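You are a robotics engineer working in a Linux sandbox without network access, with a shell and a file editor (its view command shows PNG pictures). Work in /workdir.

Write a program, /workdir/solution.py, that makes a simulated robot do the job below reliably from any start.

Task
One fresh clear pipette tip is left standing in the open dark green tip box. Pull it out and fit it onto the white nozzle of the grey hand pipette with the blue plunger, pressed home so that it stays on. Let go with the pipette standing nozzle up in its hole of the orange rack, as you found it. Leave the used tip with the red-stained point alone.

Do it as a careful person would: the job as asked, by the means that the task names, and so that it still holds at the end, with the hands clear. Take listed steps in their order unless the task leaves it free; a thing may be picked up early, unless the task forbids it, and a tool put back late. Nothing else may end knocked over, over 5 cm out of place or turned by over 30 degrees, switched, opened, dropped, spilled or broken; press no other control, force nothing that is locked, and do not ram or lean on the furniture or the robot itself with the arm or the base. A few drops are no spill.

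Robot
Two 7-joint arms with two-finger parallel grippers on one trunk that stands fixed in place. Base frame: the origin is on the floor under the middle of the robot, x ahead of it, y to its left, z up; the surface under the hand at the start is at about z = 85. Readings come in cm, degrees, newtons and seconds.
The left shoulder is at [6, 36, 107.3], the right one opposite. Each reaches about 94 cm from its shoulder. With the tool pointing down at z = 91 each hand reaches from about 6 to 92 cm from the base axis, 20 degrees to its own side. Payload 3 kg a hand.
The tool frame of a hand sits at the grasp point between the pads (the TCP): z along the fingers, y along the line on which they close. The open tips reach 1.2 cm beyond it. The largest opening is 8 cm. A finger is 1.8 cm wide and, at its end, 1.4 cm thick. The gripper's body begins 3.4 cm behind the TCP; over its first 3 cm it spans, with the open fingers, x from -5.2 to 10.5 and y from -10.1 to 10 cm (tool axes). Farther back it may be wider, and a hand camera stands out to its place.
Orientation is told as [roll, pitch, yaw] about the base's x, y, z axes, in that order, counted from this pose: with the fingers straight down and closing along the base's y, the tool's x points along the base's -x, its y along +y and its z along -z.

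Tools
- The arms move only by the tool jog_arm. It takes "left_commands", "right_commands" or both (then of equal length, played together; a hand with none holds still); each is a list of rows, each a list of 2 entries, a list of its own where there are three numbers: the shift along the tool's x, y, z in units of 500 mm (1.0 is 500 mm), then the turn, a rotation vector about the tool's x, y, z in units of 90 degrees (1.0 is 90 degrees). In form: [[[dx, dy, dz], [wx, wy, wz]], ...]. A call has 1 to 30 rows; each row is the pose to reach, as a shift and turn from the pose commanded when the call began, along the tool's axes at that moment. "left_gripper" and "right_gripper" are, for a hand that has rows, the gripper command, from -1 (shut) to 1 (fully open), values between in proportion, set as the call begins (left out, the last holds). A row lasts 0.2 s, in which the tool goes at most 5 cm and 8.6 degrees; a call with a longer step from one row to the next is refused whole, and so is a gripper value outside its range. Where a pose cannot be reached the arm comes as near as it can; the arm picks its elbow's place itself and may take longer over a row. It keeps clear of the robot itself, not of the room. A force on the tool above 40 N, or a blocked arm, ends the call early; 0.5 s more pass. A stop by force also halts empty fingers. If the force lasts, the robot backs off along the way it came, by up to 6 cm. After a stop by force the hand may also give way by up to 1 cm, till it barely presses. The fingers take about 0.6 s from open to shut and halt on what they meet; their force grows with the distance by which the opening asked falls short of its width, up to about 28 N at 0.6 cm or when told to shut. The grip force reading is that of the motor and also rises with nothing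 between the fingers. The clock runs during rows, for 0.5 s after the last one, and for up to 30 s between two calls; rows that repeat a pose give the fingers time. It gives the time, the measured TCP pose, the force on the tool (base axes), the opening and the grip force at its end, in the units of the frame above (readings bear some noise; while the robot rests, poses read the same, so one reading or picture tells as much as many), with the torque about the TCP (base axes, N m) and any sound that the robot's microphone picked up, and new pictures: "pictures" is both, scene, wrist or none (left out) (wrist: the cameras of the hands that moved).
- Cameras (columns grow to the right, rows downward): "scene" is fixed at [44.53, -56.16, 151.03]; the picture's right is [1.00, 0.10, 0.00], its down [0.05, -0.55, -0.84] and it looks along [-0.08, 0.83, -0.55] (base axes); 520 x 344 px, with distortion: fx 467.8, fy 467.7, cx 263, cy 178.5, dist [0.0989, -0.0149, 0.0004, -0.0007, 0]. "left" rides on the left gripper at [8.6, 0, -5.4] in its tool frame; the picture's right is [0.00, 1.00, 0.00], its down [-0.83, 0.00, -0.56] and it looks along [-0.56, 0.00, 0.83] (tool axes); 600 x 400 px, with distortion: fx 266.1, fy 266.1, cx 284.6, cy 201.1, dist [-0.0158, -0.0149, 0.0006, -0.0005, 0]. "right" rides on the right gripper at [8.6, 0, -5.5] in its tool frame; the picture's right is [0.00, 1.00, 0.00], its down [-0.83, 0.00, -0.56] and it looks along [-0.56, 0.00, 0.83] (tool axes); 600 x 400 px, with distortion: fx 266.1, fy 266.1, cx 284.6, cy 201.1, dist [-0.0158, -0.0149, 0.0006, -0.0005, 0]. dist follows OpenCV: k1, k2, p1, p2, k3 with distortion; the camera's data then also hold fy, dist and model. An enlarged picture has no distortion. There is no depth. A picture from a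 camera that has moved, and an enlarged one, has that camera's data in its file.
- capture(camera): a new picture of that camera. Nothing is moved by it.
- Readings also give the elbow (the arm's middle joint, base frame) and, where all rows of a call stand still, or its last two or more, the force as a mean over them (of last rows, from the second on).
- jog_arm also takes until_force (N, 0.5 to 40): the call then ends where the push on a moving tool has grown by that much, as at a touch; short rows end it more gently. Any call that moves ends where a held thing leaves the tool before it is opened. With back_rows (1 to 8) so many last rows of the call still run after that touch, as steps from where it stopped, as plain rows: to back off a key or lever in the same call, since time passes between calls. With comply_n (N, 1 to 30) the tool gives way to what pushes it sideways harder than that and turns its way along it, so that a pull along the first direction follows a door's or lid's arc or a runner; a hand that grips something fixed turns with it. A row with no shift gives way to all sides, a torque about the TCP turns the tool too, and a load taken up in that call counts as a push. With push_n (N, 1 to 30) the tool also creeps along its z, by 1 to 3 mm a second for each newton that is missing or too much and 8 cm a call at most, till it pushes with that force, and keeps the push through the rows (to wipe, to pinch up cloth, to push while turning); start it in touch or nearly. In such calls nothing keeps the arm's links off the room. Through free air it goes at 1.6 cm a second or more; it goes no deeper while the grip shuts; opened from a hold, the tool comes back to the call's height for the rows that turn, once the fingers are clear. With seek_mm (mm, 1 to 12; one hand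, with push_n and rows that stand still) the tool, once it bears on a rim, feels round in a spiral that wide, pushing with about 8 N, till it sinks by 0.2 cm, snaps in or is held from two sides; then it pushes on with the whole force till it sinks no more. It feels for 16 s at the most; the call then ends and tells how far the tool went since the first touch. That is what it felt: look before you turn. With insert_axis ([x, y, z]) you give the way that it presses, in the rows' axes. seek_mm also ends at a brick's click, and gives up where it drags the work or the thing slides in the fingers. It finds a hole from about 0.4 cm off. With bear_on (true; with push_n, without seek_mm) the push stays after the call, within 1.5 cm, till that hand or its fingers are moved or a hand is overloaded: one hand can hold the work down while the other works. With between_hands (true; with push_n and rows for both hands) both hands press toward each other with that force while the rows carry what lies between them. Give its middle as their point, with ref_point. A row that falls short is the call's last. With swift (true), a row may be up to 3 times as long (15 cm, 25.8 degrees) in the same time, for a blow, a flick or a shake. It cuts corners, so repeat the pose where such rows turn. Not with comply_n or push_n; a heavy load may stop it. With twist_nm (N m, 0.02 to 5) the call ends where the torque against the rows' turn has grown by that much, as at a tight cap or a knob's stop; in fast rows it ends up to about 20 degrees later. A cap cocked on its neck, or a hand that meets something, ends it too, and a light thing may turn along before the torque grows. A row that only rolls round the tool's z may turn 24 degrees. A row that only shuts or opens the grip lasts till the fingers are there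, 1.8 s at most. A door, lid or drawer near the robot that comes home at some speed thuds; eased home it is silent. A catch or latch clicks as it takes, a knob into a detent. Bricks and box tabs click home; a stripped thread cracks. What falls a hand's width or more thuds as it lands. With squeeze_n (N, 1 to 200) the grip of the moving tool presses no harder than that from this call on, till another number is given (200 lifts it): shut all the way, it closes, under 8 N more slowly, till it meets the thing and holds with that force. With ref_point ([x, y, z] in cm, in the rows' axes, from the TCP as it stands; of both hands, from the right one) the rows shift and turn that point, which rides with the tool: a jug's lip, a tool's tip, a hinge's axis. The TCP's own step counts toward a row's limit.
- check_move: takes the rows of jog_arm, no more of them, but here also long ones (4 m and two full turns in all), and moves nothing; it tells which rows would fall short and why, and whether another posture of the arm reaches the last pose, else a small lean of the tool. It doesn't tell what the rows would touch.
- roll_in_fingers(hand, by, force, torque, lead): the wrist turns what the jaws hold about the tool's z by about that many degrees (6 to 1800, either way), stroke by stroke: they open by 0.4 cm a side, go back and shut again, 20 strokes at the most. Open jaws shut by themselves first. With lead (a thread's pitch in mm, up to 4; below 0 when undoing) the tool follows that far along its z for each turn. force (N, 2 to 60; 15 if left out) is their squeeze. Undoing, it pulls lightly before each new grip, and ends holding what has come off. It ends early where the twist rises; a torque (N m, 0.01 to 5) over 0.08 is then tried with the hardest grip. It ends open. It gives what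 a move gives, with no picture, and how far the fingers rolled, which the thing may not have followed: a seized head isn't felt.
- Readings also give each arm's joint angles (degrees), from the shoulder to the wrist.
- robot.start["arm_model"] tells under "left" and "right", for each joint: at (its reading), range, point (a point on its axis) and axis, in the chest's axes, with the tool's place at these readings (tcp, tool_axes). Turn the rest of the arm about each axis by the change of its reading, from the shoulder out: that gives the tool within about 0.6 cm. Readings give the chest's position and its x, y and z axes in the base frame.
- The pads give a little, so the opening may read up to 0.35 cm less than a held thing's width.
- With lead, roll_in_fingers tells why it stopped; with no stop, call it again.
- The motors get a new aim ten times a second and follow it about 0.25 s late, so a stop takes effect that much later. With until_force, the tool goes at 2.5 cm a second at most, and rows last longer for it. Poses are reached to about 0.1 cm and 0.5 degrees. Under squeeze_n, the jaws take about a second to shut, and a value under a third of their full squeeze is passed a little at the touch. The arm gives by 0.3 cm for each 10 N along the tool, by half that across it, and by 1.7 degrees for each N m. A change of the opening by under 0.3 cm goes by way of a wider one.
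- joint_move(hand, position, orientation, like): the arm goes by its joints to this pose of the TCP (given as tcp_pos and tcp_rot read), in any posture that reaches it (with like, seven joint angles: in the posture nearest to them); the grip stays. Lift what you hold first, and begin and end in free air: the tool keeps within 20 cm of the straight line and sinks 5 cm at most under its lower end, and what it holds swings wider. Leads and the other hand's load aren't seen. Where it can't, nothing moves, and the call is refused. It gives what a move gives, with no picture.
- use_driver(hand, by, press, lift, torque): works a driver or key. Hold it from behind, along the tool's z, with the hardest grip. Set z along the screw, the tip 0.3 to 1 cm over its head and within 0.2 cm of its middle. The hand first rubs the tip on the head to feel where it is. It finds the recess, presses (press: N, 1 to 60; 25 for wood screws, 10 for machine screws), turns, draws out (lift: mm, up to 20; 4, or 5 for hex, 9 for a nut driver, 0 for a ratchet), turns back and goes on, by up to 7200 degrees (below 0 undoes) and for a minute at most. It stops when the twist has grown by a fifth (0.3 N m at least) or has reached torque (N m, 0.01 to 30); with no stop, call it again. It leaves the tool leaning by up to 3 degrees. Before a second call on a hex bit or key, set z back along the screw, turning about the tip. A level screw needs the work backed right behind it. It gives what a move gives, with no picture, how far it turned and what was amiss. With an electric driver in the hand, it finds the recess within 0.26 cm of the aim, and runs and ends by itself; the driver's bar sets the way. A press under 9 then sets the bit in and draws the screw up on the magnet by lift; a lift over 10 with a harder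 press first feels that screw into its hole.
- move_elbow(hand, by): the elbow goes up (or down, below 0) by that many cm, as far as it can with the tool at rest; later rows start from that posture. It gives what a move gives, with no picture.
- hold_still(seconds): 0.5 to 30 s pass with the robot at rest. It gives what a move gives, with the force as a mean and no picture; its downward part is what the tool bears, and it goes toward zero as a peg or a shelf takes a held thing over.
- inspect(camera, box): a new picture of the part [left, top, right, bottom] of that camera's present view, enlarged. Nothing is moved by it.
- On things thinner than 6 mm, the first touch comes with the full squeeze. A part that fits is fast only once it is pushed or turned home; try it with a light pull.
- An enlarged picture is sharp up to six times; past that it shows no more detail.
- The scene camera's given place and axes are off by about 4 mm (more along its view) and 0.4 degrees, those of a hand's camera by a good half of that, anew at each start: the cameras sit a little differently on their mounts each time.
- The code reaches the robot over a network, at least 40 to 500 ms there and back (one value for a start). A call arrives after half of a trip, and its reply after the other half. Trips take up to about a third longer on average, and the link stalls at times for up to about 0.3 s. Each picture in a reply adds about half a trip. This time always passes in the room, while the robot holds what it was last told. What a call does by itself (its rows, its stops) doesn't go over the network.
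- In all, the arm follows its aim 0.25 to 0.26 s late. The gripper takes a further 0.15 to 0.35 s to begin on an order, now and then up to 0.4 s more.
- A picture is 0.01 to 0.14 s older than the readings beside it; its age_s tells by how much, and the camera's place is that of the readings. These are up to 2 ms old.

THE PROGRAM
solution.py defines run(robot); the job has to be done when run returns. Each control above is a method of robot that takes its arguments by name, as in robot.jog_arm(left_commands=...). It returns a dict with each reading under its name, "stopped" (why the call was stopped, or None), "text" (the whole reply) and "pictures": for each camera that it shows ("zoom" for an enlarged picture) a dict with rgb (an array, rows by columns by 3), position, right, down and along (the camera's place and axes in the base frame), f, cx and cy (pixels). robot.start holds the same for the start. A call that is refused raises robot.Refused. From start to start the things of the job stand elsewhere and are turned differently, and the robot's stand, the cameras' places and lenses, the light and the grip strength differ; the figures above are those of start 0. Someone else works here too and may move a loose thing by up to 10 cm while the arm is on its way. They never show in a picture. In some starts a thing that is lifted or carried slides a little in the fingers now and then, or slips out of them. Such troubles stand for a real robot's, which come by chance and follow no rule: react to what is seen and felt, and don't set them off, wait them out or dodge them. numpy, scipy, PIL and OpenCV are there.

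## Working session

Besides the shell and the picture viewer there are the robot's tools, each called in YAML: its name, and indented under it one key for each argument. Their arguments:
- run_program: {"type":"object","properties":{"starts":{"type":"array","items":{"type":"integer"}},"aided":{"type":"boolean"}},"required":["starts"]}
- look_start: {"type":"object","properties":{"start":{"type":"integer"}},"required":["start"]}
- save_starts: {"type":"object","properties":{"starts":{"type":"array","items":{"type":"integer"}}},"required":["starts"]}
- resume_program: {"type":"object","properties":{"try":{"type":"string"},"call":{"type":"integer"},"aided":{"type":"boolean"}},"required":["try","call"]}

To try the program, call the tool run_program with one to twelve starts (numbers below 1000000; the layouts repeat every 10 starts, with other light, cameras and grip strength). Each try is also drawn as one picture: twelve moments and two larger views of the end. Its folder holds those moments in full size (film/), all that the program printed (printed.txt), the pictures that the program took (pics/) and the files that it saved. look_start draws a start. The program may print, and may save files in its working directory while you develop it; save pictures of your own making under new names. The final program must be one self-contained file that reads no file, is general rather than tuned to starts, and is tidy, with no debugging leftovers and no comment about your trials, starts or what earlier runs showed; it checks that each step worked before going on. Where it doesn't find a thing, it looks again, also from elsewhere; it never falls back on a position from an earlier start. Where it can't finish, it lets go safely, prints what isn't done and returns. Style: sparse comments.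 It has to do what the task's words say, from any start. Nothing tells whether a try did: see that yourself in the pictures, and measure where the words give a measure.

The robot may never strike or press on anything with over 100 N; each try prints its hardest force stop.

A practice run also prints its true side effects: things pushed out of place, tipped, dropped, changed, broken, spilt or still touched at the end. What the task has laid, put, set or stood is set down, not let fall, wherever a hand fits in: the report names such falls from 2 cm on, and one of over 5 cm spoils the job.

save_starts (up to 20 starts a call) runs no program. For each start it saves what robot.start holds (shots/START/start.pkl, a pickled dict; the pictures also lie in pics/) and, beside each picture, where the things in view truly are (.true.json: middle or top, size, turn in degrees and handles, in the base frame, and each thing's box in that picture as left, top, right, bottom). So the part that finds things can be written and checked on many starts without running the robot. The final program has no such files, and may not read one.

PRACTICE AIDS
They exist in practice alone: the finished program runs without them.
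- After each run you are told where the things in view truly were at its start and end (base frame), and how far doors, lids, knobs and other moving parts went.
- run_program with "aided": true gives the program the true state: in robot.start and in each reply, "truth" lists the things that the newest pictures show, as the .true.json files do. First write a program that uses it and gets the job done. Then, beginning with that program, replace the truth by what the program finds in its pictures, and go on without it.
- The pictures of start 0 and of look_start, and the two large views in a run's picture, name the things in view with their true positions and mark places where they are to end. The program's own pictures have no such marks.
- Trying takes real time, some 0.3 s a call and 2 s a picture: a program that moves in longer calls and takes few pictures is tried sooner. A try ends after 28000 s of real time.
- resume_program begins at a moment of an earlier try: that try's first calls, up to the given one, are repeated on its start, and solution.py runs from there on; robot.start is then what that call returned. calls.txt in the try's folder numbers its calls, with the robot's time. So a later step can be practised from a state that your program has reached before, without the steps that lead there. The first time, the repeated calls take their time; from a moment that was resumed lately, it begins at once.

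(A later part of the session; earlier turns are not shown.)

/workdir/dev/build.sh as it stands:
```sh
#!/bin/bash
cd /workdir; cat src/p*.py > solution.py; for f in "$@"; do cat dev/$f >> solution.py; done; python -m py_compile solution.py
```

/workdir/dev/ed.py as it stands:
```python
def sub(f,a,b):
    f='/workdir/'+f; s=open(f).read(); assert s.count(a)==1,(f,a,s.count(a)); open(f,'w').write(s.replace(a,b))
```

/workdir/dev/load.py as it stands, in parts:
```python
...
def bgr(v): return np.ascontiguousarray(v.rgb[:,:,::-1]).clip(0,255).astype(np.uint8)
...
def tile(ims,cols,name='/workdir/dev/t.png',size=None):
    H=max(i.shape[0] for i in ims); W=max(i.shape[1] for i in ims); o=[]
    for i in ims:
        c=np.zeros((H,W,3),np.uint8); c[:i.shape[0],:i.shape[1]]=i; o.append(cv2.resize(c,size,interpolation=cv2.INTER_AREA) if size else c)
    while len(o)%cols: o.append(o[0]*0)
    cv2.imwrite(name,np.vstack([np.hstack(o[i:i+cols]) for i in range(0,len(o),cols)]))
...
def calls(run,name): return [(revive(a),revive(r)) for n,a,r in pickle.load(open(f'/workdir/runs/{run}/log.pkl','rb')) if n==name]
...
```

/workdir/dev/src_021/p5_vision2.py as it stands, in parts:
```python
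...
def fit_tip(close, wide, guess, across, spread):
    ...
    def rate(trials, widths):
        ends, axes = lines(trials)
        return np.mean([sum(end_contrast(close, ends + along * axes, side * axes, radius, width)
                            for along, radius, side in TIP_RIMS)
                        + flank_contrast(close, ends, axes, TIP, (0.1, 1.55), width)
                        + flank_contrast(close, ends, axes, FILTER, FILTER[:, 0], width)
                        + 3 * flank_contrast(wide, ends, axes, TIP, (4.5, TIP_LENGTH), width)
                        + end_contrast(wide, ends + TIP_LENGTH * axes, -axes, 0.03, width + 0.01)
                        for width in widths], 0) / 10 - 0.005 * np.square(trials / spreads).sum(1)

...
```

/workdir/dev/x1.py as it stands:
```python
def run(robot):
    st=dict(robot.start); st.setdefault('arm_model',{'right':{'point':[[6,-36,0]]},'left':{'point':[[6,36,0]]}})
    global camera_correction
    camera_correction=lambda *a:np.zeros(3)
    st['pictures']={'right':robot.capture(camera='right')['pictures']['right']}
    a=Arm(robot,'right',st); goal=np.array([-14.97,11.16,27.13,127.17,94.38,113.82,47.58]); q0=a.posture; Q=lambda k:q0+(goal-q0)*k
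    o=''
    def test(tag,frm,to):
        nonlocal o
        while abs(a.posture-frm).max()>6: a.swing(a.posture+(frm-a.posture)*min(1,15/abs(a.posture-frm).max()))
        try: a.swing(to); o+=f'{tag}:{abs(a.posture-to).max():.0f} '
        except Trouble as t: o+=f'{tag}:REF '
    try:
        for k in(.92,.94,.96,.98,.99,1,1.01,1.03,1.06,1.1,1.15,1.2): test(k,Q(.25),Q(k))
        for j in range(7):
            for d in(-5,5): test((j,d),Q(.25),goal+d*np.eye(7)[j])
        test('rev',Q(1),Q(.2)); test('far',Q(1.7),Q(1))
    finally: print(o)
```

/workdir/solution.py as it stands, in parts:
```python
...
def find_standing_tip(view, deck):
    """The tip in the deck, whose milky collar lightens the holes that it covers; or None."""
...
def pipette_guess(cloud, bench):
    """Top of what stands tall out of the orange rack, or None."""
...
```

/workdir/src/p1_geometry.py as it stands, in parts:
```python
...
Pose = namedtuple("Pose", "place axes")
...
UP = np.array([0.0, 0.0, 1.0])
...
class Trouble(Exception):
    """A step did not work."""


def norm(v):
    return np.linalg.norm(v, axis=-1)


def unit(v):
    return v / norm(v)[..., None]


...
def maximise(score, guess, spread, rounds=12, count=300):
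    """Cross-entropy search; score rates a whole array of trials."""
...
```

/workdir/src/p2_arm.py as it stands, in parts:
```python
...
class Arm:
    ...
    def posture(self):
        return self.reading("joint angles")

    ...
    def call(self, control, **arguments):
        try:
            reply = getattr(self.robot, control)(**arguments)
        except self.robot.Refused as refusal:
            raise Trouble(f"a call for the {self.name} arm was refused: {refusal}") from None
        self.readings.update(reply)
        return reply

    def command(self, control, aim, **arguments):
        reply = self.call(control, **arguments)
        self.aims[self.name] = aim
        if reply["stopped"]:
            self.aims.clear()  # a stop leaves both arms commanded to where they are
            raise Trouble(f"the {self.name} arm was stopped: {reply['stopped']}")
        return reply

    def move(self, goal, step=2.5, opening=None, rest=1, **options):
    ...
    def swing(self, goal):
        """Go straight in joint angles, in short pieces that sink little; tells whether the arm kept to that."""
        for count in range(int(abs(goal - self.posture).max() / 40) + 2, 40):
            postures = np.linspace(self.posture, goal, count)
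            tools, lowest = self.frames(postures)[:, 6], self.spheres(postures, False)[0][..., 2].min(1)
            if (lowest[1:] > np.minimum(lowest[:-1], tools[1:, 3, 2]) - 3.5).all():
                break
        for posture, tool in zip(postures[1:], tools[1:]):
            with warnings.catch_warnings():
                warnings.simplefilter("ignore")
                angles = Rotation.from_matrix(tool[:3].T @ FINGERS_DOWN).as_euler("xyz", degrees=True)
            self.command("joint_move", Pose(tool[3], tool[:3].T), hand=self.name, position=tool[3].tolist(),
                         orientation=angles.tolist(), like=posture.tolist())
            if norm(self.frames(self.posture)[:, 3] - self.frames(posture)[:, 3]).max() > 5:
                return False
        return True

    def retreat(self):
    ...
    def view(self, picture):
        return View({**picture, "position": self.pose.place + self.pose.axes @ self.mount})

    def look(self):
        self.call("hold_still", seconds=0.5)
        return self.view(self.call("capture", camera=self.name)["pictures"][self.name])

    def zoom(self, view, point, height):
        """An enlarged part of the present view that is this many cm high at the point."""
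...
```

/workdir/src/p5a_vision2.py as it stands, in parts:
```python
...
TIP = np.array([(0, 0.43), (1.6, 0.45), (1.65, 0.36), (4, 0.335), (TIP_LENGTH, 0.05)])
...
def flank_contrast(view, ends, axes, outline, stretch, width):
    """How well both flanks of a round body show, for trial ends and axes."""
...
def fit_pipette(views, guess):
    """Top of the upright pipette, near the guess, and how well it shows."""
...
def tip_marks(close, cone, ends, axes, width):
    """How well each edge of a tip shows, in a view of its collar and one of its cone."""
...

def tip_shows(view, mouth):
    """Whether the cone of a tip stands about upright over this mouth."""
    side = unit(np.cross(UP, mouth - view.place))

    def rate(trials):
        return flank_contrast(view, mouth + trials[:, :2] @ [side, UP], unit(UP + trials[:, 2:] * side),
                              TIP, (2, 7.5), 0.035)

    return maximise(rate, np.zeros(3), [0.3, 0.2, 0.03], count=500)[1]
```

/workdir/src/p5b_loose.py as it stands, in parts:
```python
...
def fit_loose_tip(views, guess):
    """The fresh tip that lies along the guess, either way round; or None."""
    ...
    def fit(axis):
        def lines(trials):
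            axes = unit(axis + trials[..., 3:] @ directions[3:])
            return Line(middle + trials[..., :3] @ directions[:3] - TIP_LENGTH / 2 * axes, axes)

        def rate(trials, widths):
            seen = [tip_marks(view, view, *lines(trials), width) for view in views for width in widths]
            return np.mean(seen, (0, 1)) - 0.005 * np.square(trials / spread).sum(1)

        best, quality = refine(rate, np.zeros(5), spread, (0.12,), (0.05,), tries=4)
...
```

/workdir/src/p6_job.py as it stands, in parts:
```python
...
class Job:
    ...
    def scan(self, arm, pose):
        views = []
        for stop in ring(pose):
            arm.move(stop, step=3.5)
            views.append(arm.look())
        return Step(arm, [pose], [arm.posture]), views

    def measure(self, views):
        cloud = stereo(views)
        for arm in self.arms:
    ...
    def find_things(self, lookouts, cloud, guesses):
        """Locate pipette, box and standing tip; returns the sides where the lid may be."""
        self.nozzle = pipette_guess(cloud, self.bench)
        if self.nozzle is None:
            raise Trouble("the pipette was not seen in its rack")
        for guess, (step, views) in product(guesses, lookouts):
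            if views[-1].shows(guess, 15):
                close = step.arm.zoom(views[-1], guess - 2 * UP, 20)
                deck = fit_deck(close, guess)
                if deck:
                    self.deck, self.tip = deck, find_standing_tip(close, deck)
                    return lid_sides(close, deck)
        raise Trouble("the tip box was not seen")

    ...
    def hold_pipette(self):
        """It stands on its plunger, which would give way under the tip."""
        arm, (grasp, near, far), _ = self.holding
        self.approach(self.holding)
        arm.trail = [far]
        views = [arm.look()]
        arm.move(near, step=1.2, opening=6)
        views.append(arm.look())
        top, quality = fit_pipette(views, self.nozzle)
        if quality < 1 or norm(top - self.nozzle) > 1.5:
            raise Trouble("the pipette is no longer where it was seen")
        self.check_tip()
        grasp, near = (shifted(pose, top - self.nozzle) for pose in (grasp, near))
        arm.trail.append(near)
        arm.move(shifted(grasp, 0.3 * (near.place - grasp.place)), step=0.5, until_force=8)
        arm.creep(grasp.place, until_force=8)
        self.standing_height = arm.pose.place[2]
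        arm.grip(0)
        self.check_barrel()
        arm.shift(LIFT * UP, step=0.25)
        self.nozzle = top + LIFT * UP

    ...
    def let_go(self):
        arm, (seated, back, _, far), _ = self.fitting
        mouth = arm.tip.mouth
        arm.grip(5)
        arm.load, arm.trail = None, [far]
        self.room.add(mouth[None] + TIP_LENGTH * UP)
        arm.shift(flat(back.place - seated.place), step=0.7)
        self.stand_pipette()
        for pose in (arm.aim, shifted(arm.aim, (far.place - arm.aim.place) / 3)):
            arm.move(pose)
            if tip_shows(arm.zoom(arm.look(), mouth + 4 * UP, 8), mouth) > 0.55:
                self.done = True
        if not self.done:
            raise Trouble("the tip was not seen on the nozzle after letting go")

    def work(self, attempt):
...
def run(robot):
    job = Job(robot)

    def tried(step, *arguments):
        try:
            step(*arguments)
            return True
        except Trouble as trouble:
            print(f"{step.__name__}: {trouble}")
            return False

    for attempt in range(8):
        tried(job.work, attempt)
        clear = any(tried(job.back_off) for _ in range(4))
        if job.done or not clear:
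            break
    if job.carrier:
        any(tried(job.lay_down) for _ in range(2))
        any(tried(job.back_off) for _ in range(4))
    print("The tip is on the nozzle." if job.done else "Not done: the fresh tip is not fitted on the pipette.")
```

```bash
cd /workdir; for s in 2 4 5; do echo == $s; sed -n '/DROP/,$p' runs/024_start$s/notes.txt | grep -E "rate|fit |pale|fit_(nozzle|held)|heard|w 0\.|stopped" | cut -c1-170 | awk '/^[0-9]/{n++; if(n>9 && !/heard|stopped/) next} {print}'; done; echo == 13; grep -B1 -A4 DROP runs/024_start13/notes.txt | cut -c1-200;  sed -n '/DROP/,$p' runs/024_start13/notes.txt | grep -o "('fresh.*" | sort | uniq -c | head; grep -E "rate|fit " runs/024_start13/notes.txt | head -12; echo == 7; tail -22 runs/024_start7/notes.txt | cut -c1-150
```

```text
== 2
84 124.5 jog_a right [73.77, -35.3, 117.59] F [-0.3, -0.5, -0.3] w 1.19 [-33, 22, 20, 96, 79, 82, 10]   heard: thud
85 125.7 jog_a right [73.77, -35.3, 117.59] F [0.6, -0.1, -0.2] w 0.01 [-33, 22, 20, 96, 79, 82, 10]  
86 126.7 joint right [71.53, -33.32, 117.37] F [1.0, 0.4, -0.5] w 0.01 [-35, 21, 21, 102, 85, 87, 19] off 1 
87 127.6 joint right [69.42, -31.91, 117.34] F [-0.5, -1.0, -0.2] w 0.01 [-36, 20, 23, 107, 91, 92, 29] off 2 
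88 128.6 joint right [67.4, -30.91, 117.55] F [-0.3, -0.5, 0.3] w 0.01 [-38, 18, 24, 113, 97, 97, 38] off 2 
89 129.6 joint right [65.44, -30.42, 117.91] F [-0.3, -0.5, 0.5] w 0.01 [-37, 17, 23, 118, 103, 103, 48] off 1 
90 132.6 joint right [55.2, -28.35, 126.7] F [-0.5, 0.5, -0.9] w 0.01 [-26, -9, 9, 120, 77, 100, 34] off 2 
91 133.9 joint right [45.44, -24.66, 125.12] F [-0.4, 0.9, 0.7] w 0.01 [-13, -26, 4, 127, 52, 95, 20] off 1 
92 135.2 joint right [37.68, -26.59, 124.77] F [0.7, 0.6, -0.7] w 0.01 [-1, -42, 0, 134, 28, 90, 6] off 1 
   rate 0.87 [ 76.7  -27.03  85.3 ] [0.99 0.13 0.  ]
   rate 0.36 [ 74.67 -28.29  90.9 ] [0.99 0.13 0.  ]
   rate 0.24 [136.97 -57.7   89.5 ] [-0.97  0.26  0.  ]
   fit 1.67 [ 76.03 -26.91  84.82] [-0.99 -0.05 -0.16]
      pale 1.00 red -7
      pale 0.75 red -2
   fit 1.97 [ 75.93 -27.14  85.24] [-0.99 -0.09 -0.04]
      pale 1.00 red -8
      pale 1.00 red -10
209 300.1 jog_a right [79.47, -26.78, 86.4] F [0.1, -0.4, 0.1] w 3.21 [8, 58, -1, 56, 1, 77, -180]  stopped in row 10 (right hand): the force on the tool changed by as mu
225 337.8 jog_a right [76.86, -19.6, 86.46] F [-0.3, -0.2, 0.4] w 0.82 [53, 69, -62, 72, 45, 72, 94]  stopped in row 8 (right hand): the force on the tool changed by as m
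   fit 1.75 [ 76.33 -23.1   84.95] [-0.13 -0.98 -0.16]
      pale 1.00 red -6
      pale 0.96 red -6
253 404.2 jog_a right [76.83, -19.58, 86.32] F [0.5, -0.2, 0.2] w 3.24 [43, 56, -41, 77, 30, 62, -80]  stopped in row 13 (right hand): the force on the tool changed by as
* fit_nozzle ((view view) [ 66.75 -26.46 106.27]) -> ([ 66.76 -26.56 106.35] 2.5433726) 0.8s
* fit_held_tip ((view view) (view view) ([-0.88  0.    0.69] [0.96 0.   0.28])) -> (([-0.81  0.01  0.67] [ 0.98 -0.    0.18]) 1.94) 5.4s
308 486.1 jog_a right [66.62, -27.33, 106.39] F [-0.1, 0.1, 5.0] w 0.84 [-21, 25, 9, 114, 92, 97, 42]   heard: snap
== 4
86 144.6 jog_a right [49.55, -4.58, 117.73] F [-0.2, 0.0, -0.4] w 1.21 [-17, 11, 29, 123, 90, 107, 36]   heard: thud
87 146.2 jog_a right [49.56, -4.58, 117.73] F [-0.6, 0.3, 0.9] w 0.0 [-17, 11, 29, 123, 90, 107, 36]  
88 147.4 joint right [47.53, -5.59, 117.83] F [0.2, 0.1, -1.4] w 0.0 [-18, 11, 30, 127, 94, 114, 48] off 3 
89 150.0 joint right [46.15, -13.4, 118.57] F [0.0, 1.3, -1.0] w 0.0 [-23, -4, 23, 128, 76, 110, 36] off 5 
90 151.8 joint right [41.15, -21.6, 119.22] F [-0.9, 0.1, -0.6] w 0.0 [-8, -26, 9, 129, 38, 97, 17] off 1 
91 153.2 joint right [36.8, -26.02, 124.62] F [-0.2, 0.4, -0.5] w 0.0 [2, -43, 3, 133, 19, 91, 5] off 0 
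92 154.6 joint right [32.68, -31.84, 131.19] F [-0.2, -0.5, 0.2] w 0.0 [12, -60, -3, 136, 0, 85, -8] off 0 
   rate 0.80 [61.48 -2.6  85.3 ] [0.71 0.71 0.  ]
   rate 0.28 [61.11 -4.13 91.6 ] [0.71 0.71 0.  ]
   rate 0.23 [63.52 27.99 93.7 ] [0. 1. 0.]
   fit 1.67 [60.92 -2.95 85.18] [-0.68 -0.71 -0.18]
      pale 1.00 red -6
      pale 0.92 red -4
   fit 1.72 [61.   -2.85 84.95] [-0.67 -0.72 -0.17]
      pale 1.00 red -4
      pale 1.00 red -5
208 336.4 jog_a right [63.39, -0.29, 86.37] F [0.4, 0.4, -1.1] w 3.25 [-26, 68, 70, 101, -71, 56, 3]  stopped in row 11 (right hand): the force on the tool changed by as 
210 339.8 jog_a right [63.42, -0.31, 86.44] F [0.2, 1.4, 1.4] w 0.85 [-26, 67, 70, 101, -71, 56, 3]  
* fit_nozzle ((view view) [ 46.09  -1.65 106.51]) -> ([ 45.88  -1.63 106.14] 2.3052542) 0.7s
* fit_held_tip ((view view) (view view) ([-0.63  0.    0.87] [ 1.    0.   -0.02])) -> (([-0.88  0.    1.17] [ 0.99  0.   -0.16]) 1.76) 5.3s
273 435.8 jog_a right [46.84, -1.99, 106.71] F [0.1, -1.1, 4.9] w 0.84 [-5, 37, 33, 90, 40, 114, 50]   heard: snap
== 5
83 138.2 jog_a right [78.25, -31.18, 117.99] F [0.7, -0.1, -0.5] w 1.14 [-26, 25, 18, 91, 82, 73, -30]   heard: thud
84 139.7 jog_a right [78.29, -31.28, 118.0] F [-0.3, 0.2, -0.4] w 0.02 [-26, 25, 18, 91, 82, 73, -30]  
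85 141.2 joint right [73.62, -35.24, 119.18] F [0.6, 1.7, 0.0] w 0.02 [-32, 23, 18, 96, 86, 88, -4] off 1 
86 142.5 joint right [70.82, -33.16, 118.67] F [-0.4, -0.4, -0.4] w 0.02 [-34, 20, 20, 105, 93, 92, 13] off 0 
87 143.8 joint right [68.0, -31.62, 118.19] F [0.2, -1.1, 0.2] w 0.02 [-36, 18, 22, 113, 99, 97, 29] off 1 
88 145.1 joint right [65.17, -30.63, 117.83] F [-0.1, 0.5, 0.1] w 0.02 [-37, 15, 23, 122, 106, 101, 46] off 1 
89 148.0 joint right [57.65, -27.73, 126.29] F [0.4, -0.7, 0.1] w 0.02 [-27, -6, 11, 121, 85, 100, 32] off 2 
90 149.4 joint right [48.9, -22.89, 125.27] F [-0.3, 0.5, -0.6] w 0.02 [-16, -20, 8, 124, 61, 96, 19] off 0 
91 150.9 joint right [41.71, -23.66, 125.72] F [1.0, -0.5, -0.6] w 0.02 [-4, -34, 4, 128, 37, 91, 7] off 1 
   rate 0.94 [ 81.58 -34.2   85.5 ] [-0.5   0.87  0.  ]
   rate 0.42 [ 79.41 -35.13  91.1 ] [-0.5   0.87  0.  ]
   rate 0.21 [138.   -58.12  92.5 ] [-0.97  0.26  0.  ]
   fit 1.93 [ 82.02 -34.53  85.18] [ 0.54 -0.84 -0.03]
      pale 1.00 red -9
      pale 1.00 red -8
   fit 2.14 [ 82.01 -34.31  85.32] [ 0.54 -0.84 -0.05]
      pale 1.00 red -10
      pale 1.00 red -11
206 331.9 jog_a right [80.12, -31.42, 86.38] F [-0.2, -0.2, 0.7] w 3.16 [14, 57, -21, 62, 29, 74, 41]  stopped in row 11 (right hand): the force on the tool changed by as
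220 369.9 jog_a right [75.22, -18.12, 86.39] F [-0.6, 0.1, 0.3] w 0.83 [44, 46, -34, 95, 32, 40, -183]  stopped in row 13 (right hand): the force on the tool changed by a
   fit 1.80 [ 71.31 -18.2   85.41] [-1.    0.   -0.09]
      pale 1.00 red -7
      pale 1.00 red -7
247 440.1 jog_a right [74.87, -18.22, 86.38] F [-0.4, 0.8, -0.5] w 3.22 [26, 51, -18, 73, 17, 70, 7]  stopped in row 14 (right hand): the force on the tool changed by as 
* fit_nozzle ((view view) [ 66.77 -26.38 106.33]) -> ([ 66.71 -26.56 106.24] 2.4853606) 0.9s
* fit_held_tip ((view view) (view view) ([-0.9   0.    0.42] [0.96 0.   0.27])) -> (([-1.    0.03  0.62] [0.97 0.   0.23]) 1.66) 5.6s
297 527.2 jog_a right [66.52, -27.33, 106.38] F [-0.4, -0.7, 5.2] w 0.81 [-22, 25, 11, 117, 97, 96, 39]   heard: snap
== 13
86 161.8 joint right [47.66, -5.49, 118.02] F [0.3, 0.3, 0.9] w 0.91 [-15, 11, 27, 127, 94, 114, 48] off 0 
DROP
87 163.1 jog_a right [47.64, -5.51, 118.01] F [-0.3, 0.0, 0.1] w 1.16 [-15, 11, 27, 127, 94, 114, 48]   heard: thud
88 164.8 jog_a right [47.64, -5.51, 118.01] F [0.0, 0.1, 0.3] w 0.02 [-15, 11, 27, 127, 94, 114, 48]  
* roomroute (None right [ 12.3 -60.5  -2.6 135.7   0.   84.8  -7.4] left) -> (3, 7) 1.2s
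89 167.9 joint right [43.71, -11.32, 120.36] F [0.6, 0.0, 0.3] w 0.02 [-11, -9, 16, 127, 70, 108, 34] off 1 
     88 ('fresh', [47.4, -5.1, 94.9], 0)]
   rate 0.47 [47.23 -4.76 91.6 ] [-0.71  0.71  0.  ]
   rate 0.39 [47.73 -5.16 97.9 ] [-0.71  0.71  0.  ]
   rate 0.26 [46.01 -3.56 85.3 ] [-0.87  0.5   0.  ]
   fit 1.33 [46.53 -3.75 91.07] [ 0.73 -0.66  0.19]
   fit 1.15 [48.11 -5.11 97.28] [-0.68  0.73 -0.08]
   fit 1.06 [46.07 -1.89 84.97] [ 0.83 -0.55  0.11]
   rate 0.52 [48.34 -4.4  92.3 ] [0.71 0.71 0.  ]
   rate 0.41 [50.6  -1.06 87.4 ] [0.5  0.87 0.  ]
   rate 0.40 [44.8  -8.65 95.1 ] [0.61 0.79 0.  ]
   fit 1.25 [47.69 -5.12 92.22] [ 0.63  0.78 -0.01]
   fit 1.16 [50.34 -1.59 87.5 ] [0.56 0.75 0.35]
   fit 1.19 [46.5  -6.28 93.7 ] [ 0.67  0.74 -0.01]
== 7
178 302.1 jog_a left [43.14, 3.42, 102.79] F [0.5, 0.2, 0.7] w 6.0 [26, -14, 11, 152, 133, 37, -146]  
179 303.3 jog_a right [47.45, -4.63, 105.7] F [-0.3, -0.1, -0.4] w 4.99 [-12, 28, 25, 124, 85, 110, 34]  
   truth [('hand ', [46.1, -1.7, 96.7], 0), ('fresh', [46.1, -1.7, 109.6], 1)]
* tip_shows (view [ 45.97  -1.61 105.66]) -> 1.8510312 0.1s
183 306.8 jog_a right [47.57, -4.97, 109.68] F [0.1, 0.9, -0.1] w 4.99 [-13, 23, 26, 126, 88, 112, 38]  
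   truth [('hand ', [46.1, -1.7, 96.7], 0), ('fresh', [46.1, -1.7, 109.6], 1)]
* tip_shows (view [ 45.97  -1.61 105.66]) -> 1.9895691 0.1s
187 311.3 jog_a right [47.65, -5.67, 117.99] F [0.2, -0.4, -0.1] w 4.99 [-16, 11, 27, 127, 94, 114, 48]  
* roomroute (None left [ 22.6 -61.4  -6.9 135.7  -6.2  85.3  -0.3] right) -> (3, 7) 1.7s
* roomroute (None left [ 22.6 -61.4  -6.9 135.7  -6.2  85.3  -0.3] right) -> (3, 7) 1.8s
188 317.7 joint left [36.7, 2.45, 135.7] F [-0.6, 0.1, 0.3] w 6.0 [27, -46, 12, 145, 120, 39, -139] off 1 
189 319.6 joint left [30.63, 2.78, 140.0] F [-0.3, 0.5, -0.2] w 6.0 [24, -52, 9, 142, 95, 57, -107] off 1 
190 322.1 joint left [24.69, 5.93, 138.39] F [0.1, 0.5, -0.5] w 6.0 [21, -57, 6, 140, 70, 76, -74] off 1 
191 324.0 joint left [28.53, 16.39, 132.95] F [0.3, 0.7, -0.7] w 6.0 [22, -59, 0, 138, 32, 80, -37] off 1 
192 325.8 joint left [32.5, 31.75, 131.34] F [0.2, 0.1, -0.2] w 6.0 [21, -61, -6, 136, -5, 85, -1] off 1 
193 327.8 jog_a left [32.49, 31.72, 131.34] F [0.0, -0.4, 0.1] w 8.02 [21, -61, -6, 136, -5, 85, -1]  
* roomroute (None right [ 18.3 -60.8  -5.2 135.7  -3.4  85.   -3.5] left) -> (3, 7) 1.2s
194 331.0 joint right [51.43, -12.68, 119.45] F [-0.4, 0.9, 0.0] w 4.99 [-20, 6, 22, 126, 90, 111, 45] off 3 
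195 333.6 joint right [46.06, -20.53, 117.4] F [0.3, -0.9, 0.1] w 4.99 [-7, -12, 4, 126, 53, 100, 29] off 0 
196 335.2 joint right [38.26, -24.35, 123.1] F [0.0, 0.8, -0.3] w 4.99 [6, -36, -1, 131, 25, 92, 13] off 0 
197 336.9 joint right [32.57, -31.67, 131.23] F [-0.7, 0.6, 0.7] w 4.99 [18, -61, -5, 136, -3, 85, -4] off 0 
198 338.8 jog_a right [32.57, -31.67, 131.24] F [-0.5, -0.7, 0.0] w 7.94 [18, -61, -5, 136, -3, 85, -4]  
```

```bash
cd /workdir; cat > dev/t_l.py <<'E'
exec(open('/workdir/dev/load.py').read())
ims=[]
for run in ['022_start6','022_start20']+[f'024_start{s}' for s in (0,2,4,5,7)]:
    (vs,g),r=calls(run,'fit_pipette')[0]
    t,q=fit_pipette(vs[:1],g); side=vs[0].axes[0]
    neg=[fit_pipette(vs[:1],g+k*side) for k in (-6,-3.5,3.5,6)]
    print(run,'pip one view err',t-r[0],'%.2f'%q,'neg',np.array([n[1] for n in neg]),np.array([fit_pipette(vs,g+k*side)[1] for k in (-6,-3.5,3.5,6)]))
    for (v,m),r in calls(run,'tip_shows'):
        print('    shows %.2f'%r,'neg',np.array([tip_shows(v,m+k*v.axes[0]) for k in (-3,-1.7,1.7,3)])); ims.append(bgr(v))
tile(ims[:12],4,size=(375,248))
E
python dev/t_l.py
```

```text
022_start6 pip one view err [-0.08  0.21  0.01] 1.97 neg [1.45 1.64 1.97 1.49] [0.85 1.87 1.87 1.2 ]
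    shows 1.96 neg [1.03 1.98 1.14 0.93]
    shows 2.01 neg [0.99 1.15 2.04 1.04]
022_start20 pip one view err [-0.2   0.34 -0.01] 2.13 neg [1.52 2.13 2.13 1.48] [0.91 2.05 2.05 1.24]
    shows 1.91 neg [1.17 0.97 1.   1.14]
    shows 1.97 neg [0.89 1.05 1.21 1.  ]
024_start0 pip one view err [-0.15  0.28  0.2 ] 1.93 neg [1.76 1.93 1.93 1.37] [1.08 1.96 1.96 1.12]
    shows 1.99 neg [0.93 2.01 1.1  1.18]
    shows 2.10 neg [1.01 2.09 1.06 1.21]
024_start2 pip one view err [ 0.07  0.34 -0.02] 1.86 neg [1.64 1.87 1.49 1.49] [1.13 1.93 1.31 1.31]
    shows 2.07 neg [0.9  1.29 1.17 0.95]
    shows 2.13 neg [1.05 2.2  1.45 1.4 ]
024_start4 pip one view err [-0.19  0.05 -0.01] 2.09 neg [1.42 1.42 2.09 1.47] [1.05 1.16 1.92 1.18]
    shows 2.00 neg [1.05 1.02 1.3  1.13]
    shows 1.74 neg [1.14 1.28 1.43 1.44]
024_start5 pip one view err [0.04 0.16 0.2 ] 1.70 neg [1.63 1.7  1.3  1.25] [1.09 1.74 1.17 1.03]
    shows 2.00 neg [0.84 1.46 1.97 0.89]
    shows 1.90 neg [1.21 1.92 1.21 1.34]
024_start7 pip one view err [-0.16  0.33  0.18] 2.08 neg [2.03 2.08 1.41 1.5 ] [2.09 2.09 2.09 1.16]
    shows 1.85 neg [1.11 0.99 1.02 1.25]
    shows 1.99 neg [0.99 1.98 1.98 1.02]
```

View /workdir/dev/t.png

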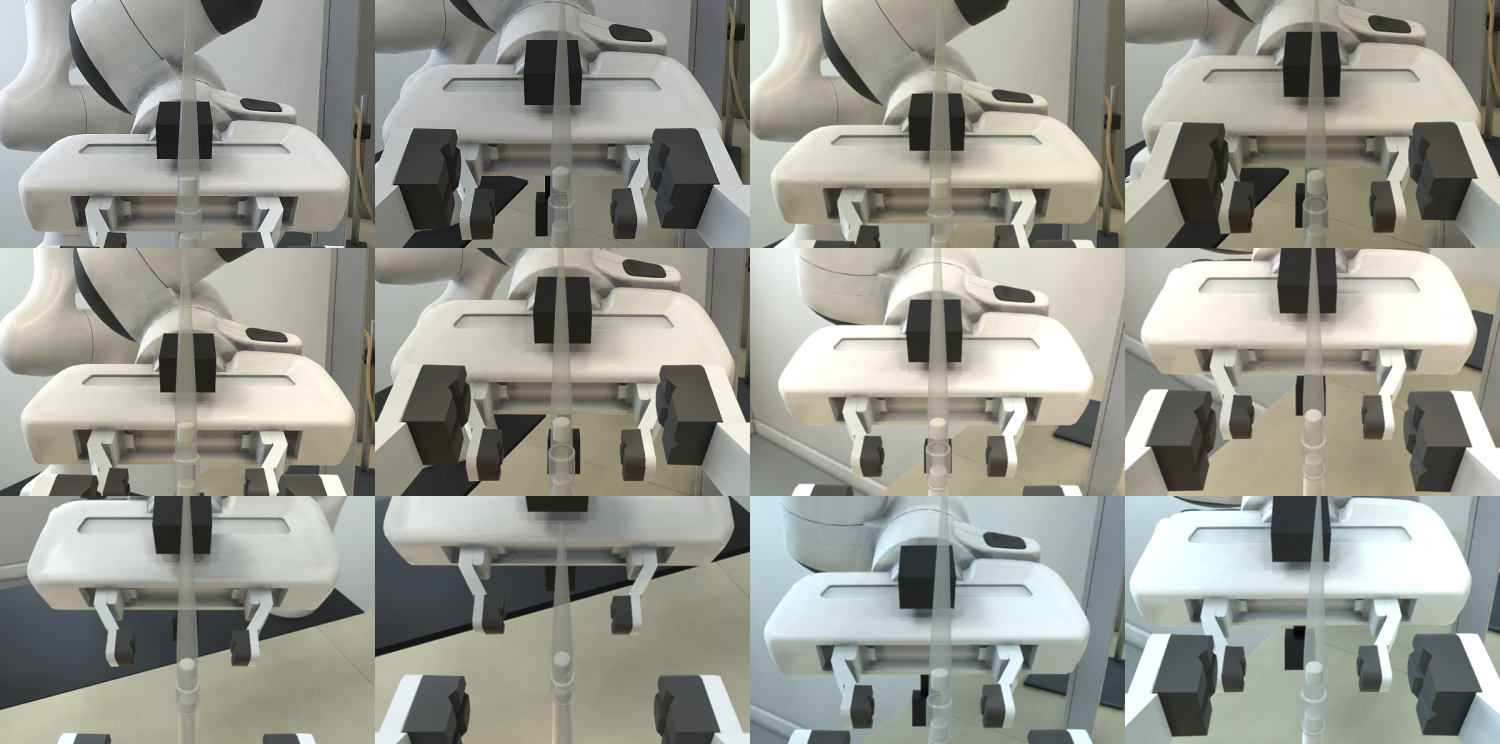

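```bash
cd /workdir; python - <<'E'
exec(open('/workdir/dev/ed.py').read())
f='src/p5a_vision2.py'
s=open(f).read(); i=s.index('def tip_shows')
s=s[:i]+'''def cone_contrast(view, mouth):
    """How well the cone of a tip shows that stands about upright over this mouth."""
    side, spread = unit(np.cross(UP, mouth - view.place)), np.array([0.3, 0.2, 0.03])

    def rate(trials):
        ends, axes = mouth + trials[:, :2] @ [side, UP], unit(UP + trials[:, 2:] * side)
        return flank_contrast(view, ends, axes, TIP, (2, 7.5), 0.035) - 0.03 * np.square(trials / spread).sum(1)

    return maximise(rate, np.zeros(3), spread, count=500)[1]


'''
open(f,'w').write(s)
f='src/p6_job.py'
sub(f,"if tip_shows(arm.zoom(arm.look(), mouth + 4 * UP, 8), mouth) > 0.55:","if cone_contrast(arm.zoom(arm.look(), mouth + 4 * UP, 8), mouth) > 1.3:")
sub(f,'''        views = [arm.look()]
        arm.move(near, step=1.2, opening=6)
        views.append(arm.look())
        top, quality = fit_pipette(views, self.nozzle)
        if quality < 1 or norm(top - self.nozzle) > 1.5:
            raise Trouble("the pipette is no longer where it was seen")
''','''        views = []
        for pose in (far, near):
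            arm.move(pose, step=1.2, opening=6)
            views.append(arm.look())
            top, quality = fit_pipette(views, self.nozzle)
            if quality < 1.2 or norm(top - self.nozzle) > 1.5:
                raise Trouble("the pipette is no longer where it was seen")
''')
sub(f,"range(8):\n        tried(job.work","range(7):\n        tried(job.work")
f='src/p1_geometry.py'
sub(f,'''    """A step did not work."""
''','''    """A step did not work."""


class Refusal(Trouble):
    """The robot refused a call, and nothing moved."""
''')
f='src/p2_arm.py'
sub(f,'raise Trouble(f"a call for','raise Refusal(f"a call for')
sub(f,'''            self.command("joint_move", Pose(tool[3], tool[:3].T), hand=self.name, position=tool[3].tolist(),
                         orientation=angles.tolist(), like=posture.tolist())
''','''            try:
                self.command("joint_move", Pose(tool[3], tool[:3].T), hand=self.name, position=tool[3].tolist(),
                             orientation=angles.tolist(), like=posture.tolist())
            except Refusal:
                return False
''')
f='src/p5b_loose.py'
sub(f,'''            seen = [tip_marks(view, view, *lines(trials), width) for view in views for width in widths]
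            return np.mean(seen, (0, 1)) - 0.005 * np.square(trials / spread).sum(1)
''','''            ends, axes = lines(trials)
            seen = [tip_marks(view, view, ends, axes, width) for view in views for width in widths]
            propped = np.tanh(abs(axes[:, 2] + 0.05) / 0.1)  # on level ground it slopes by 1 in 20
            return np.mean(seen, (0, 1)) - 0.005 * np.square(trials / spread).sum(1) - 0.15 * propped
''')
E
sed -i "s/'tip_shows'/'cone_contrast'/" dev/dbg.py
cat > dev/t_l.py <<'E'
exec(open('/workdir/dev/load.py').read())
for run in ['022_start6','022_start20']+[f'024_start{s}' for s in (0,2,4,5,7)]:
    for (v,m),r in calls(run,'tip_shows'):
        print(run,'shows %.2f'%cone_contrast(v,m),'neg',np.array([cone_contrast(v,m+k*v.axes[0]) for k in (-3,-1.7,1.7,3)]))
    for (vs,g),r in calls(run,'fit_loose_tip'): fit_loose_tip(vs,g)
E
python dev/t_l.py | grep -v pale
cat > dev/fail.py <<'E'


_lu = Job.line_up; _n = [0]
def _fail(self, arm):
    _n[0] += 1
    mode = int(arm.robot.start['right_tcp_pos'][0] * 100) % 7
    if _n[0] <= (99 if mode == 0 else 2): raise Trouble("forced")
    return _lu(self, arm)
Job.line_up = _fail
E
bash dev/build.sh dbg.py fail.py
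```

```text
022_start6 shows 1.87 neg [0.8  0.95 0.78 0.6 ]
022_start6 shows 1.96 neg [0.86 0.8  0.75 0.74]
022_start20 shows 1.82 neg [0.8  0.81 0.76 0.54]
022_start20 shows 1.87 neg [0.71 0.68 0.79 0.86]
024_start0 shows 1.93 neg [0.84 0.9  0.91 0.46]
024_start0 shows 1.98 neg [0.82 0.73 0.78 0.88]
024_start2 shows 2.01 neg [0.71 0.89 0.82 0.74]
024_start2 shows 2.12 neg [0.93 0.82 0.96 0.81]
   fit 1.79 [ 75.89 -27.08  85.39] [-0.99 -0.09 -0.05]
   fit 1.96 [ 75.94 -27.13  85.27] [-0.99 -0.09 -0.05]
   fit 1.71 [ 76.3  -23.12  85.23] [-0.15 -0.99 -0.05]
024_start4 shows 2.00 neg [0.73 0.76 0.83 0.64]
024_start4 shows 1.63 neg [0.9  0.82 1.08 0.76]
   fit 1.66 [60.96 -2.98 85.15] [-0.68 -0.74 -0.05]
   fit 1.67 [61.02 -2.91 85.3 ] [-0.67 -0.74 -0.05]
024_start5 shows 1.98 neg [0.71 0.85 0.82 0.66]
024_start5 shows 1.87 neg [0.81 0.88 0.79 0.73]
   fit 1.91 [ 82.01 -34.52  85.2 ] [ 0.54 -0.84 -0.03]
   fit 2.14 [ 82.   -34.31  85.35] [ 0.54 -0.84 -0.05]
   fit 1.79 [ 71.34 -18.19  85.36] [-1.    0.   -0.05]
024_start7 shows 1.79 neg [0.72 0.89 0.83 0.36]
024_start7 shows 1.91 neg [0.78 0.77 0.72 0.78]
```

run_program:
  starts: [1,8]
  aided: true

```text
start 1: the program ran to its end; ended at 1242 s after 861 calls; force stops 0; side effects: none; picture: runs/025_start1/film.png
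truly, at the start (base frame, cm): hand pipette middle [46.0, -1.6, 96.7], turned -90.0 degrees; glass vial middle [67.0, -22.9, 94.3], turned -101.0 degrees; glass vial middle [67.0, -14.8, 94.3], turned -86.0 degrees; glass vial middle [67.0, -24.5, 94.3], turned -64.0 degrees; glass vial middle [67.0, -26.1, 94.3], turned -77.0 degrees; glass vial middle [67.0, -11.6, 94.3], turned -110.0 degrees; vial rack middle [70.1, -18.5, 93.0], turned -90.0 degrees; sample pot cap middle [61.9, -34.6, 90.1], turned -90.0 degrees; glass bottle middle [71.4, -32.7, 92.1], turned -86.0 degrees; used pipette tip middle [56.7, -25.7, 85.3], turned -160.0 degrees; sample pot middle [61.9, -34.6, 87.7], turned -90.0 degrees; tube rack middle [46.0, -10.0, 87.7], turned -90.0 degrees; fresh pipette tip middle [62.2, 23.0, 91.2], turned -90.0 degrees
truly, at the end (base frame, cm): hand pipette middle [46.1, -1.5, 96.7], turned -90.0 degrees
truly, parts that move: tip box lid turns from 0 (shut) to 115 (open) degrees: 110 at the start, 110 to 110.1 on the way, 110.1 at the end; pump switch turns from 0 (shut) to 24 (open) degrees: -0 at the start, -0 to -0 on the way, -0 at the end; pump speed dial turns from 0 (shut) to 180 (open) degrees: 120 at the start, 120 to 120 on the way, 120 at the end
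work: forced
work: forced
work: forced
work: forced
work: forced
work: forced
work: forced
Not done: the fresh tip is not fitted on the pipette.

start 8: the program ran to its end; ended at 664 s after 434 calls; force stops 0; side effects: none; picture: runs/025_start8/film.png
truly, at the start (base frame, cm): hand pipette middle [66.8, -26.6, 96.7], turned -135.0 degrees; tube rack middle [60.8, -32.5, 87.7], turned -135.0 degrees; glass vial middle [66.6, -56.5, 94.3], turned -146.0 degrees; glass vial middle [65.4, -57.6, 94.3], turned -109.0 degrees
truly, at the end (base frame, cm): hand pipette middle [66.9, -26.3, 96.7], turned -135.0 degrees; fresh pipette tip middle [66.9, -26.3, 109.6], turned -110.0 degrees
truly, parts that move: tip box lid turns from 0 (shut) to 115 (open) degrees: 110 at the start, 110 to 110.1 on the way, 110.1 at the end; shaker table slides from -3 (shut) to 3 (open) mm: 0 at the start, 0 to 0 on the way, 0 at the end; pump switch turns from 0 (shut) to 24 (open) degrees: -0 at the start, -0 to -0 on the way, -0 at the end; pump speed dial turns from 0 (shut) to 180 (open) degrees: 120 at the start, 120 to 120 on the way, 120 at the end
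work: forced
work: forced
The tip is on the nozzle.
```

```bash
cd /workdir; python - <<'E'
exec(open('/workdir/dev/ed.py').read())
f='src/p5b_loose.py'
s=''.join(l for l in open(f) if 'DEBUG' not in l); open(f,'w').write(s)
f='src/p6_job.py'
sub(f,'''        self.nozzle = pipette_guess(cloud, self.bench)
        if self.nozzle is None:
            raise Trouble("the pipette was not seen in its rack")
''','''        nozzle = pipette_guess(cloud, self.bench)
        if nozzle is None:
            raise Trouble("the pipette was not seen in its rack")
''')
sub(f,"self.deck, self.tip = deck, find_standing_tip(close, deck)","self.nozzle, self.deck, self.tip = nozzle, deck, find_standing_tip(close, deck)")
E
bash dev/build.sh; awk 'length>120{print FILENAME": "FNR": "length}' solution.py; python -m pyflakes solution.py; python -m pycodestyle --max-line-length=120 solution.py | head; wc -l solution.py; sed -n '/^HOLD_DEPTH/,$p' solution.py | sed -n '1,150p'; tail -30 runs/025_start1/notes.txt | cut -c1-130; bash dev/build.sh dbg.py
```

```text
1220 solution.py
HOLD_DEPTH, LIFT, SEAT_DEPTH = 10.2, 0.5, 0.7
Step = namedtuple("Step", "arm poses postures")


def stands(tip):
    return tip.axis[2] < -0.97


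def slant_of(axis):
    """How far the fingers lean toward the point of a tip with this axis, given in tool axes."""
    return np.degrees(np.arctan(axis[2] / axis[0]))


def standing_grips(tip, slant):
    """To the collar, with the camera on the side of the tip's point."""
    return ways(tip.mouth, AZIMUTHS, -1, [(0.5, 0, slant), (0.5, 4, slant), (0.5, 11, slant), (10, 13, 45)])


def lying_grips(tip, along, turn, slant):
    """Down to a place along the tip, with the camera turned this far from the tip's point."""
    azimuths = np.degrees(np.arctan2(tip.axis[..., 1], tip.axis[..., 0])) + turn
    dip = 90 - slant - np.degrees(np.arcsin(tip.axis[..., 2])) * np.cos(np.radians(turn))
    return ways(tip.mouth + along * tip.axis + 0.9 * UP, azimuths, 1,
                [(0, 0, dip), (0, 4, dip), (0, 11, dip), (0, 15, 70)])


def ring(pose):
    """Five poses round this one in the plane of the camera's picture, and the pose itself."""
    plane = np.array([[0, 1, 0], [0.83, 0, 0.56]]) @ pose.axes.T
    return [shifted(pose, radius * heading(angle)[:2] @ plane)
            for angle, radius in ((295, 5), (210, 4), (150, 6), (65, 4.5), (0, 6.5), (0, 0))]


class Job:
    def __init__(self, robot):
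        readings, aims = dict(robot.start), {}
        self.arms = [Arm(robot, name, readings, aims) for name in ("right", "left")]
        self.room = self.bench = self.deck = self.tip = self.nozzle = None
        self.taking = self.fitting = self.holding = None
        self.lookouts = []  # with what they showed while the tip stood in the box
        self.standing_height = None  # of the hand that holds the pipette
        self.taken = self.done = False

    @property
    def carrier(self):
        return next((arm for arm in self.arms if arm.has_tip), None)

    @property
    def middle(self):
        return flat(self.deck.place + self.nozzle) / 2 + self.bench * UP

    def other(self, arm):
        return self.arms[arm is self.arms[0]]

    def travel(self, arm, goal):
        for _ in range(4):
            if abs(goal - arm.posture).max() < 4 or all(map(arm.swing, self.room.route(arm, goal, self.other(arm)))):
                return
        raise Trouble(f"the {arm.name} arm keeps leaving its planned way")

    def approach(self, step):
        self.travel(step.arm, step.postures[-1])

    def scan(self, arm, pose):
        views = []
        for stop in ring(pose):
            arm.move(stop, step=3.5)
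            views.append(arm.look())
        return Step(arm, [pose], [arm.posture]), views

    def measure(self, views):
        cloud = stereo(views)
        for arm in self.arms:
            cloud = cloud[norm(flat(cloud[:, :3] - arm.shoulder)) > 18]
            for centre, radius in zip(*arm.spheres(arm.posture)):
                cloud = cloud[norm(cloud[:, :3] - centre) > radius + 3]
        return cloud

    def find_things(self, lookouts, cloud, guesses):
        """Locate pipette, box and standing tip; returns the sides where the lid may be."""
        nozzle = pipette_guess(cloud, self.bench)
        if nozzle is None:
            raise Trouble("the pipette was not seen in its rack")
        for guess, (step, views) in product(guesses, lookouts):
            if views[-1].shows(guess, 15):
                close = step.arm.zoom(views[-1], guess - 2 * UP, 20)
                deck = fit_deck(close, guess)
                if deck:
                    self.nozzle, self.deck, self.tip = nozzle, deck, find_standing_tip(close, deck)
                    return lid_sides(close, deck)
        raise Trouble("the tip box was not seen")

    def survey(self, attempt):
        """Map the bench from near the shoulders, and then more closely from above the work."""
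        for arm in self.arms:
            inward = arm.side * (18, 18, 32, 4)[attempt % 4]
            arm.move(Pose(arm.shoulder + 27 * heading(inward / 2) + 24 * UP, tool_axes(inward, 70, -1)))
            arm.home = arm.posture
        lookouts = [self.scan(arm, arm.aim) for arm in self.arms]
        cloud = np.vstack([self.measure(views) for _, views in lookouts])
        self.bench = bench_height(cloud)
        self.room = Room(cloud[:, :3], self.bench)
        sides = self.find_things(lookouts, cloud, box_guesses(cloud, self.bench))

        overlook = ways(self.middle, AZIMUTHS, -1, [(18, 42, 84)])
        cost, step = min((self.best_step(arm, overlook, 10) for arm in self.arms), key=lambda option: option[0])
        if cost < BLOCKED:
            self.approach(step)
            step, views = self.scan(step.arm, step.poses[0])
            lookouts.insert(0, (step, views))
            seen_again = views[-1].shows(cloud[:, :3], 40) & (norm(flat(cloud[:, :3] - self.middle)) < 35)
            cloud = np.vstack([self.measure(views), cloud[~seen_again]])
            sides = min(sides, self.find_things(lookouts[:1], cloud, [self.deck.place]), key=len)
            self.travel(step.arm, step.arm.home)
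        if not self.taken:
            self.lookouts = lookouts

        points = cloud[:, :3]
        known = (abs((points - self.deck.place) @ self.deck.axes) < BOX / 2 + 1)[:, :2].all(1)
        known |= (norm(flat(points - self.nozzle)) < 2.5) & (points[:, 2] > self.bench + 6.5)
        self.room = Room(points[~known], self.bench)
        self.room.add(np.vstack([box_shape(self.deck, sides), self.nozzle + 0.8 * (UP + heading(AZIMUTHS))]))

    def search(self):
        """Look for a dropped tip, as something new in the views of the bench."""
        tip = None
        for step, before in self.lookouts:
            arm, pose = step.arm, step.poses[0]
            self.approach(step)
            for guess in new_streaks(before, self.scan(arm, pose)[1], self.bench):
                tip = tip or self.study_loose_tip(arm, ring(pose)[2:5:2], guess)
            self.travel(arm, arm.home)
            if tip or self.tip:
                break
        self.tip = tip or self.tip

    def study_loose_tip(self, arm, poses, guess):
        views = []
        for pose in poses:
            arm.move(pose)
            views.append(arm.zoom(arm.look(), guess.mouth + TIP_LENGTH / 2 * guess.axis, 13))
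        return fit_loose_tip(views, guess)

    def best_step(self, arm, options, margin=0.3, extra=0):
        costs, postures = self.room.rate(arm, options, self.other(arm), margin)
        costs += extra
        return costs.min(), Step(arm, pick(options, costs.argmin()), postures[costs.argmin()])

    def best_pair(self, arm, slant, coming_from):
        """Fitting and holding from opposite sides, so that the holding hand is a dark ground for the nozzle."""
834 1180.5 jog_a left [43.06, 3.47, 102.65] F [-0.7, 0.7, 0.0] w 6.03 [27, -14, 10, 153, 133, 37, -147]  
* roomroute (None left [ 24.  -60.6  -5.7 135.6  -1.1  85.1 -11.8] right) -> (3, 7) 1.2s
835 1184.2 joint left [36.88, 3.29, 137.49] F [-0.8, -0.1, 0.1] w 6.03 [29, -46, 11, 142, 116, 34, -135] off 2 
836 1185.7 joint left [30.28, 4.74, 142.19] F [0.0, 0.5, 0.9] w 6.03 [29, -54, 6, 142, 89, 49, -108] off 0 
837 1187.9 joint left [24.46, 8.94, 141.33] F [-0.1, 0.3, -0.5] w 6.03 [30, -63, 2, 141, 61, 64, -80] off 1 
838 1189.5 joint left [28.33, 16.18, 135.18] F [0.3, 1.0, -0.5] w 6.03 [28, -62, -2, 138, 30, 74, -46] off 1 
839 1191.3 joint left [31.95, 28.61, 131.22] F [-0.4, 0.2, 1.0] w 6.03 [24, -61, -6, 136, -1, 85, -12] off 0 
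840 1193.0 jog_a left [31.95, 28.6, 131.24] F [0.0, 0.5, -0.1] w 7.99 [24, -61, -6, 136, -1, 85, -12]  
* roomroute (None right [ 16.7 -60.3  -2.7 135.6   3.5  85.2 -16.5] left) -> (3, 7) 1.3s
841 1195.7 joint right [36.67, -11.32, 121.07] F [0.6, -0.5, -0.2] w 0.86 [-10, -10, 16, 131, 70, 122, 43] off 1 
842 1197.5 joint right [32.34, -20.63, 124.39] F [0.0, 0.0, 0.1] w 0.86 [3, -42, 4, 133, 32, 102, 7] off 1 
843 1199.0 joint right [31.86, -28.62, 131.27] F [-0.3, 0.3, -0.2] w 0.86 [16, -60, -3, 136, 4, 85, -16] off 0 
* roomroute (None right [33.91 39.45  7.09 73.5   7.   89.4  26.81] left) -> (3, 7) 1.3s
844 1208.6 joint right [30.3, -7.9, 123.23] F [-0.6, 0.1, 0.5] w 0.86 [31, -29, 10, 122, 14, 95, -2] off 0 
845 1210.5 joint right [35.29, 6.86, 116.0] F [-0.4, 0.2, -1.0] w 0.86 [34, 5, 17, 98, 12, 96, 6] off 1 
846 1212.3 joint right [54.4, 7.99, 97.15] F [0.5, 0.0, 0.6] w 0.86 [33, 40, 9, 74, 6, 89, 27] off 2 
847 1216.8 jog_a right [54.38, 7.94, 88.16] F [0.3, 0.5, -0.3] w 0.86 [33, 45, 8, 78, 5, 80, 26]  
848 1220.2 jog_a right [54.51, 7.93, 86.83] F [-0.6, -0.7, 0.1] w 0.86 [33, 46, 8, 78, 5, 79, 26]  
849 1222.4 jog_a right [54.49, 8.08, 86.49] F [0.4, 0.7, 1.0] w 0.86 [33, 47, 8, 77, 5, 78, 26]  stopped in row 8 (right hand): th
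850 1223.9 jog_a right [54.4, 8.04, 86.47] F [-0.2, 0.3, -0.3] w 0.86 [33, 46, 8, 78, 5, 78, 26]  
851 1225.7 jog_a right [54.4, 8.04, 86.47] F [-0.7, -0.2, -0.3] w 1.58 [33, 46, 8, 78, 5, 78, 26]  
852 1227.6 jog_a right [54.39, 8.04, 86.47] F [0.1, -0.3, -0.2] w 3.15 [33, 46, 8, 78, 5, 78, 26]  
853 1230.2 jog_a right [54.38, 8.01, 97.29] F [0.0, 0.0, 0.3] w 3.15 [32, 39, 9, 74, 6, 89, 28]  
* roomroute (None right [ 16.7 -60.3  -2.7 135.6   3.5  85.2 -16.5] left) -> (3, 7) 0.9s
854 1232.7 joint right [58.17, 1.4, 120.19] F [0.1, 0.5, -0.4] w 3.15 [25, 16, 9, 80, 9, 85, 19] off 1 
855 1234.3 joint right [51.85, -11.4, 123.04] F [-0.4, 0.1, 0.3] w 3.15 [20, -7, 6, 103, 5, 85, 8] off 1 
856 1236.6 joint right [42.88, -22.9, 121.65] F [-0.2, -0.1, -0.6] w 3.15 [18, -28, 1, 125, 1, 86, -3] off 1 
857 1237.8 joint right [37.66, -25.83, 127.4] F [0.0, -0.1, 0.5] w 3.15 [17, -44, 0, 130, 2, 86, -10] off 0 
858 1239.2 joint right [31.9, -28.52, 131.28] F [0.0, 0.1, -0.2] w 3.15 [17, -60, -3, 136, 3, 85, -16] off 0 
859 1242.0 jog_a right [31.87, -28.6, 131.3] F [0.0, -0.1, 0.3] w 7.99 [17, -60, -3, 136, 3, 85, -16]  
python3.13: No module named pyflakes
python3.13: No module named pycodestyle
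```

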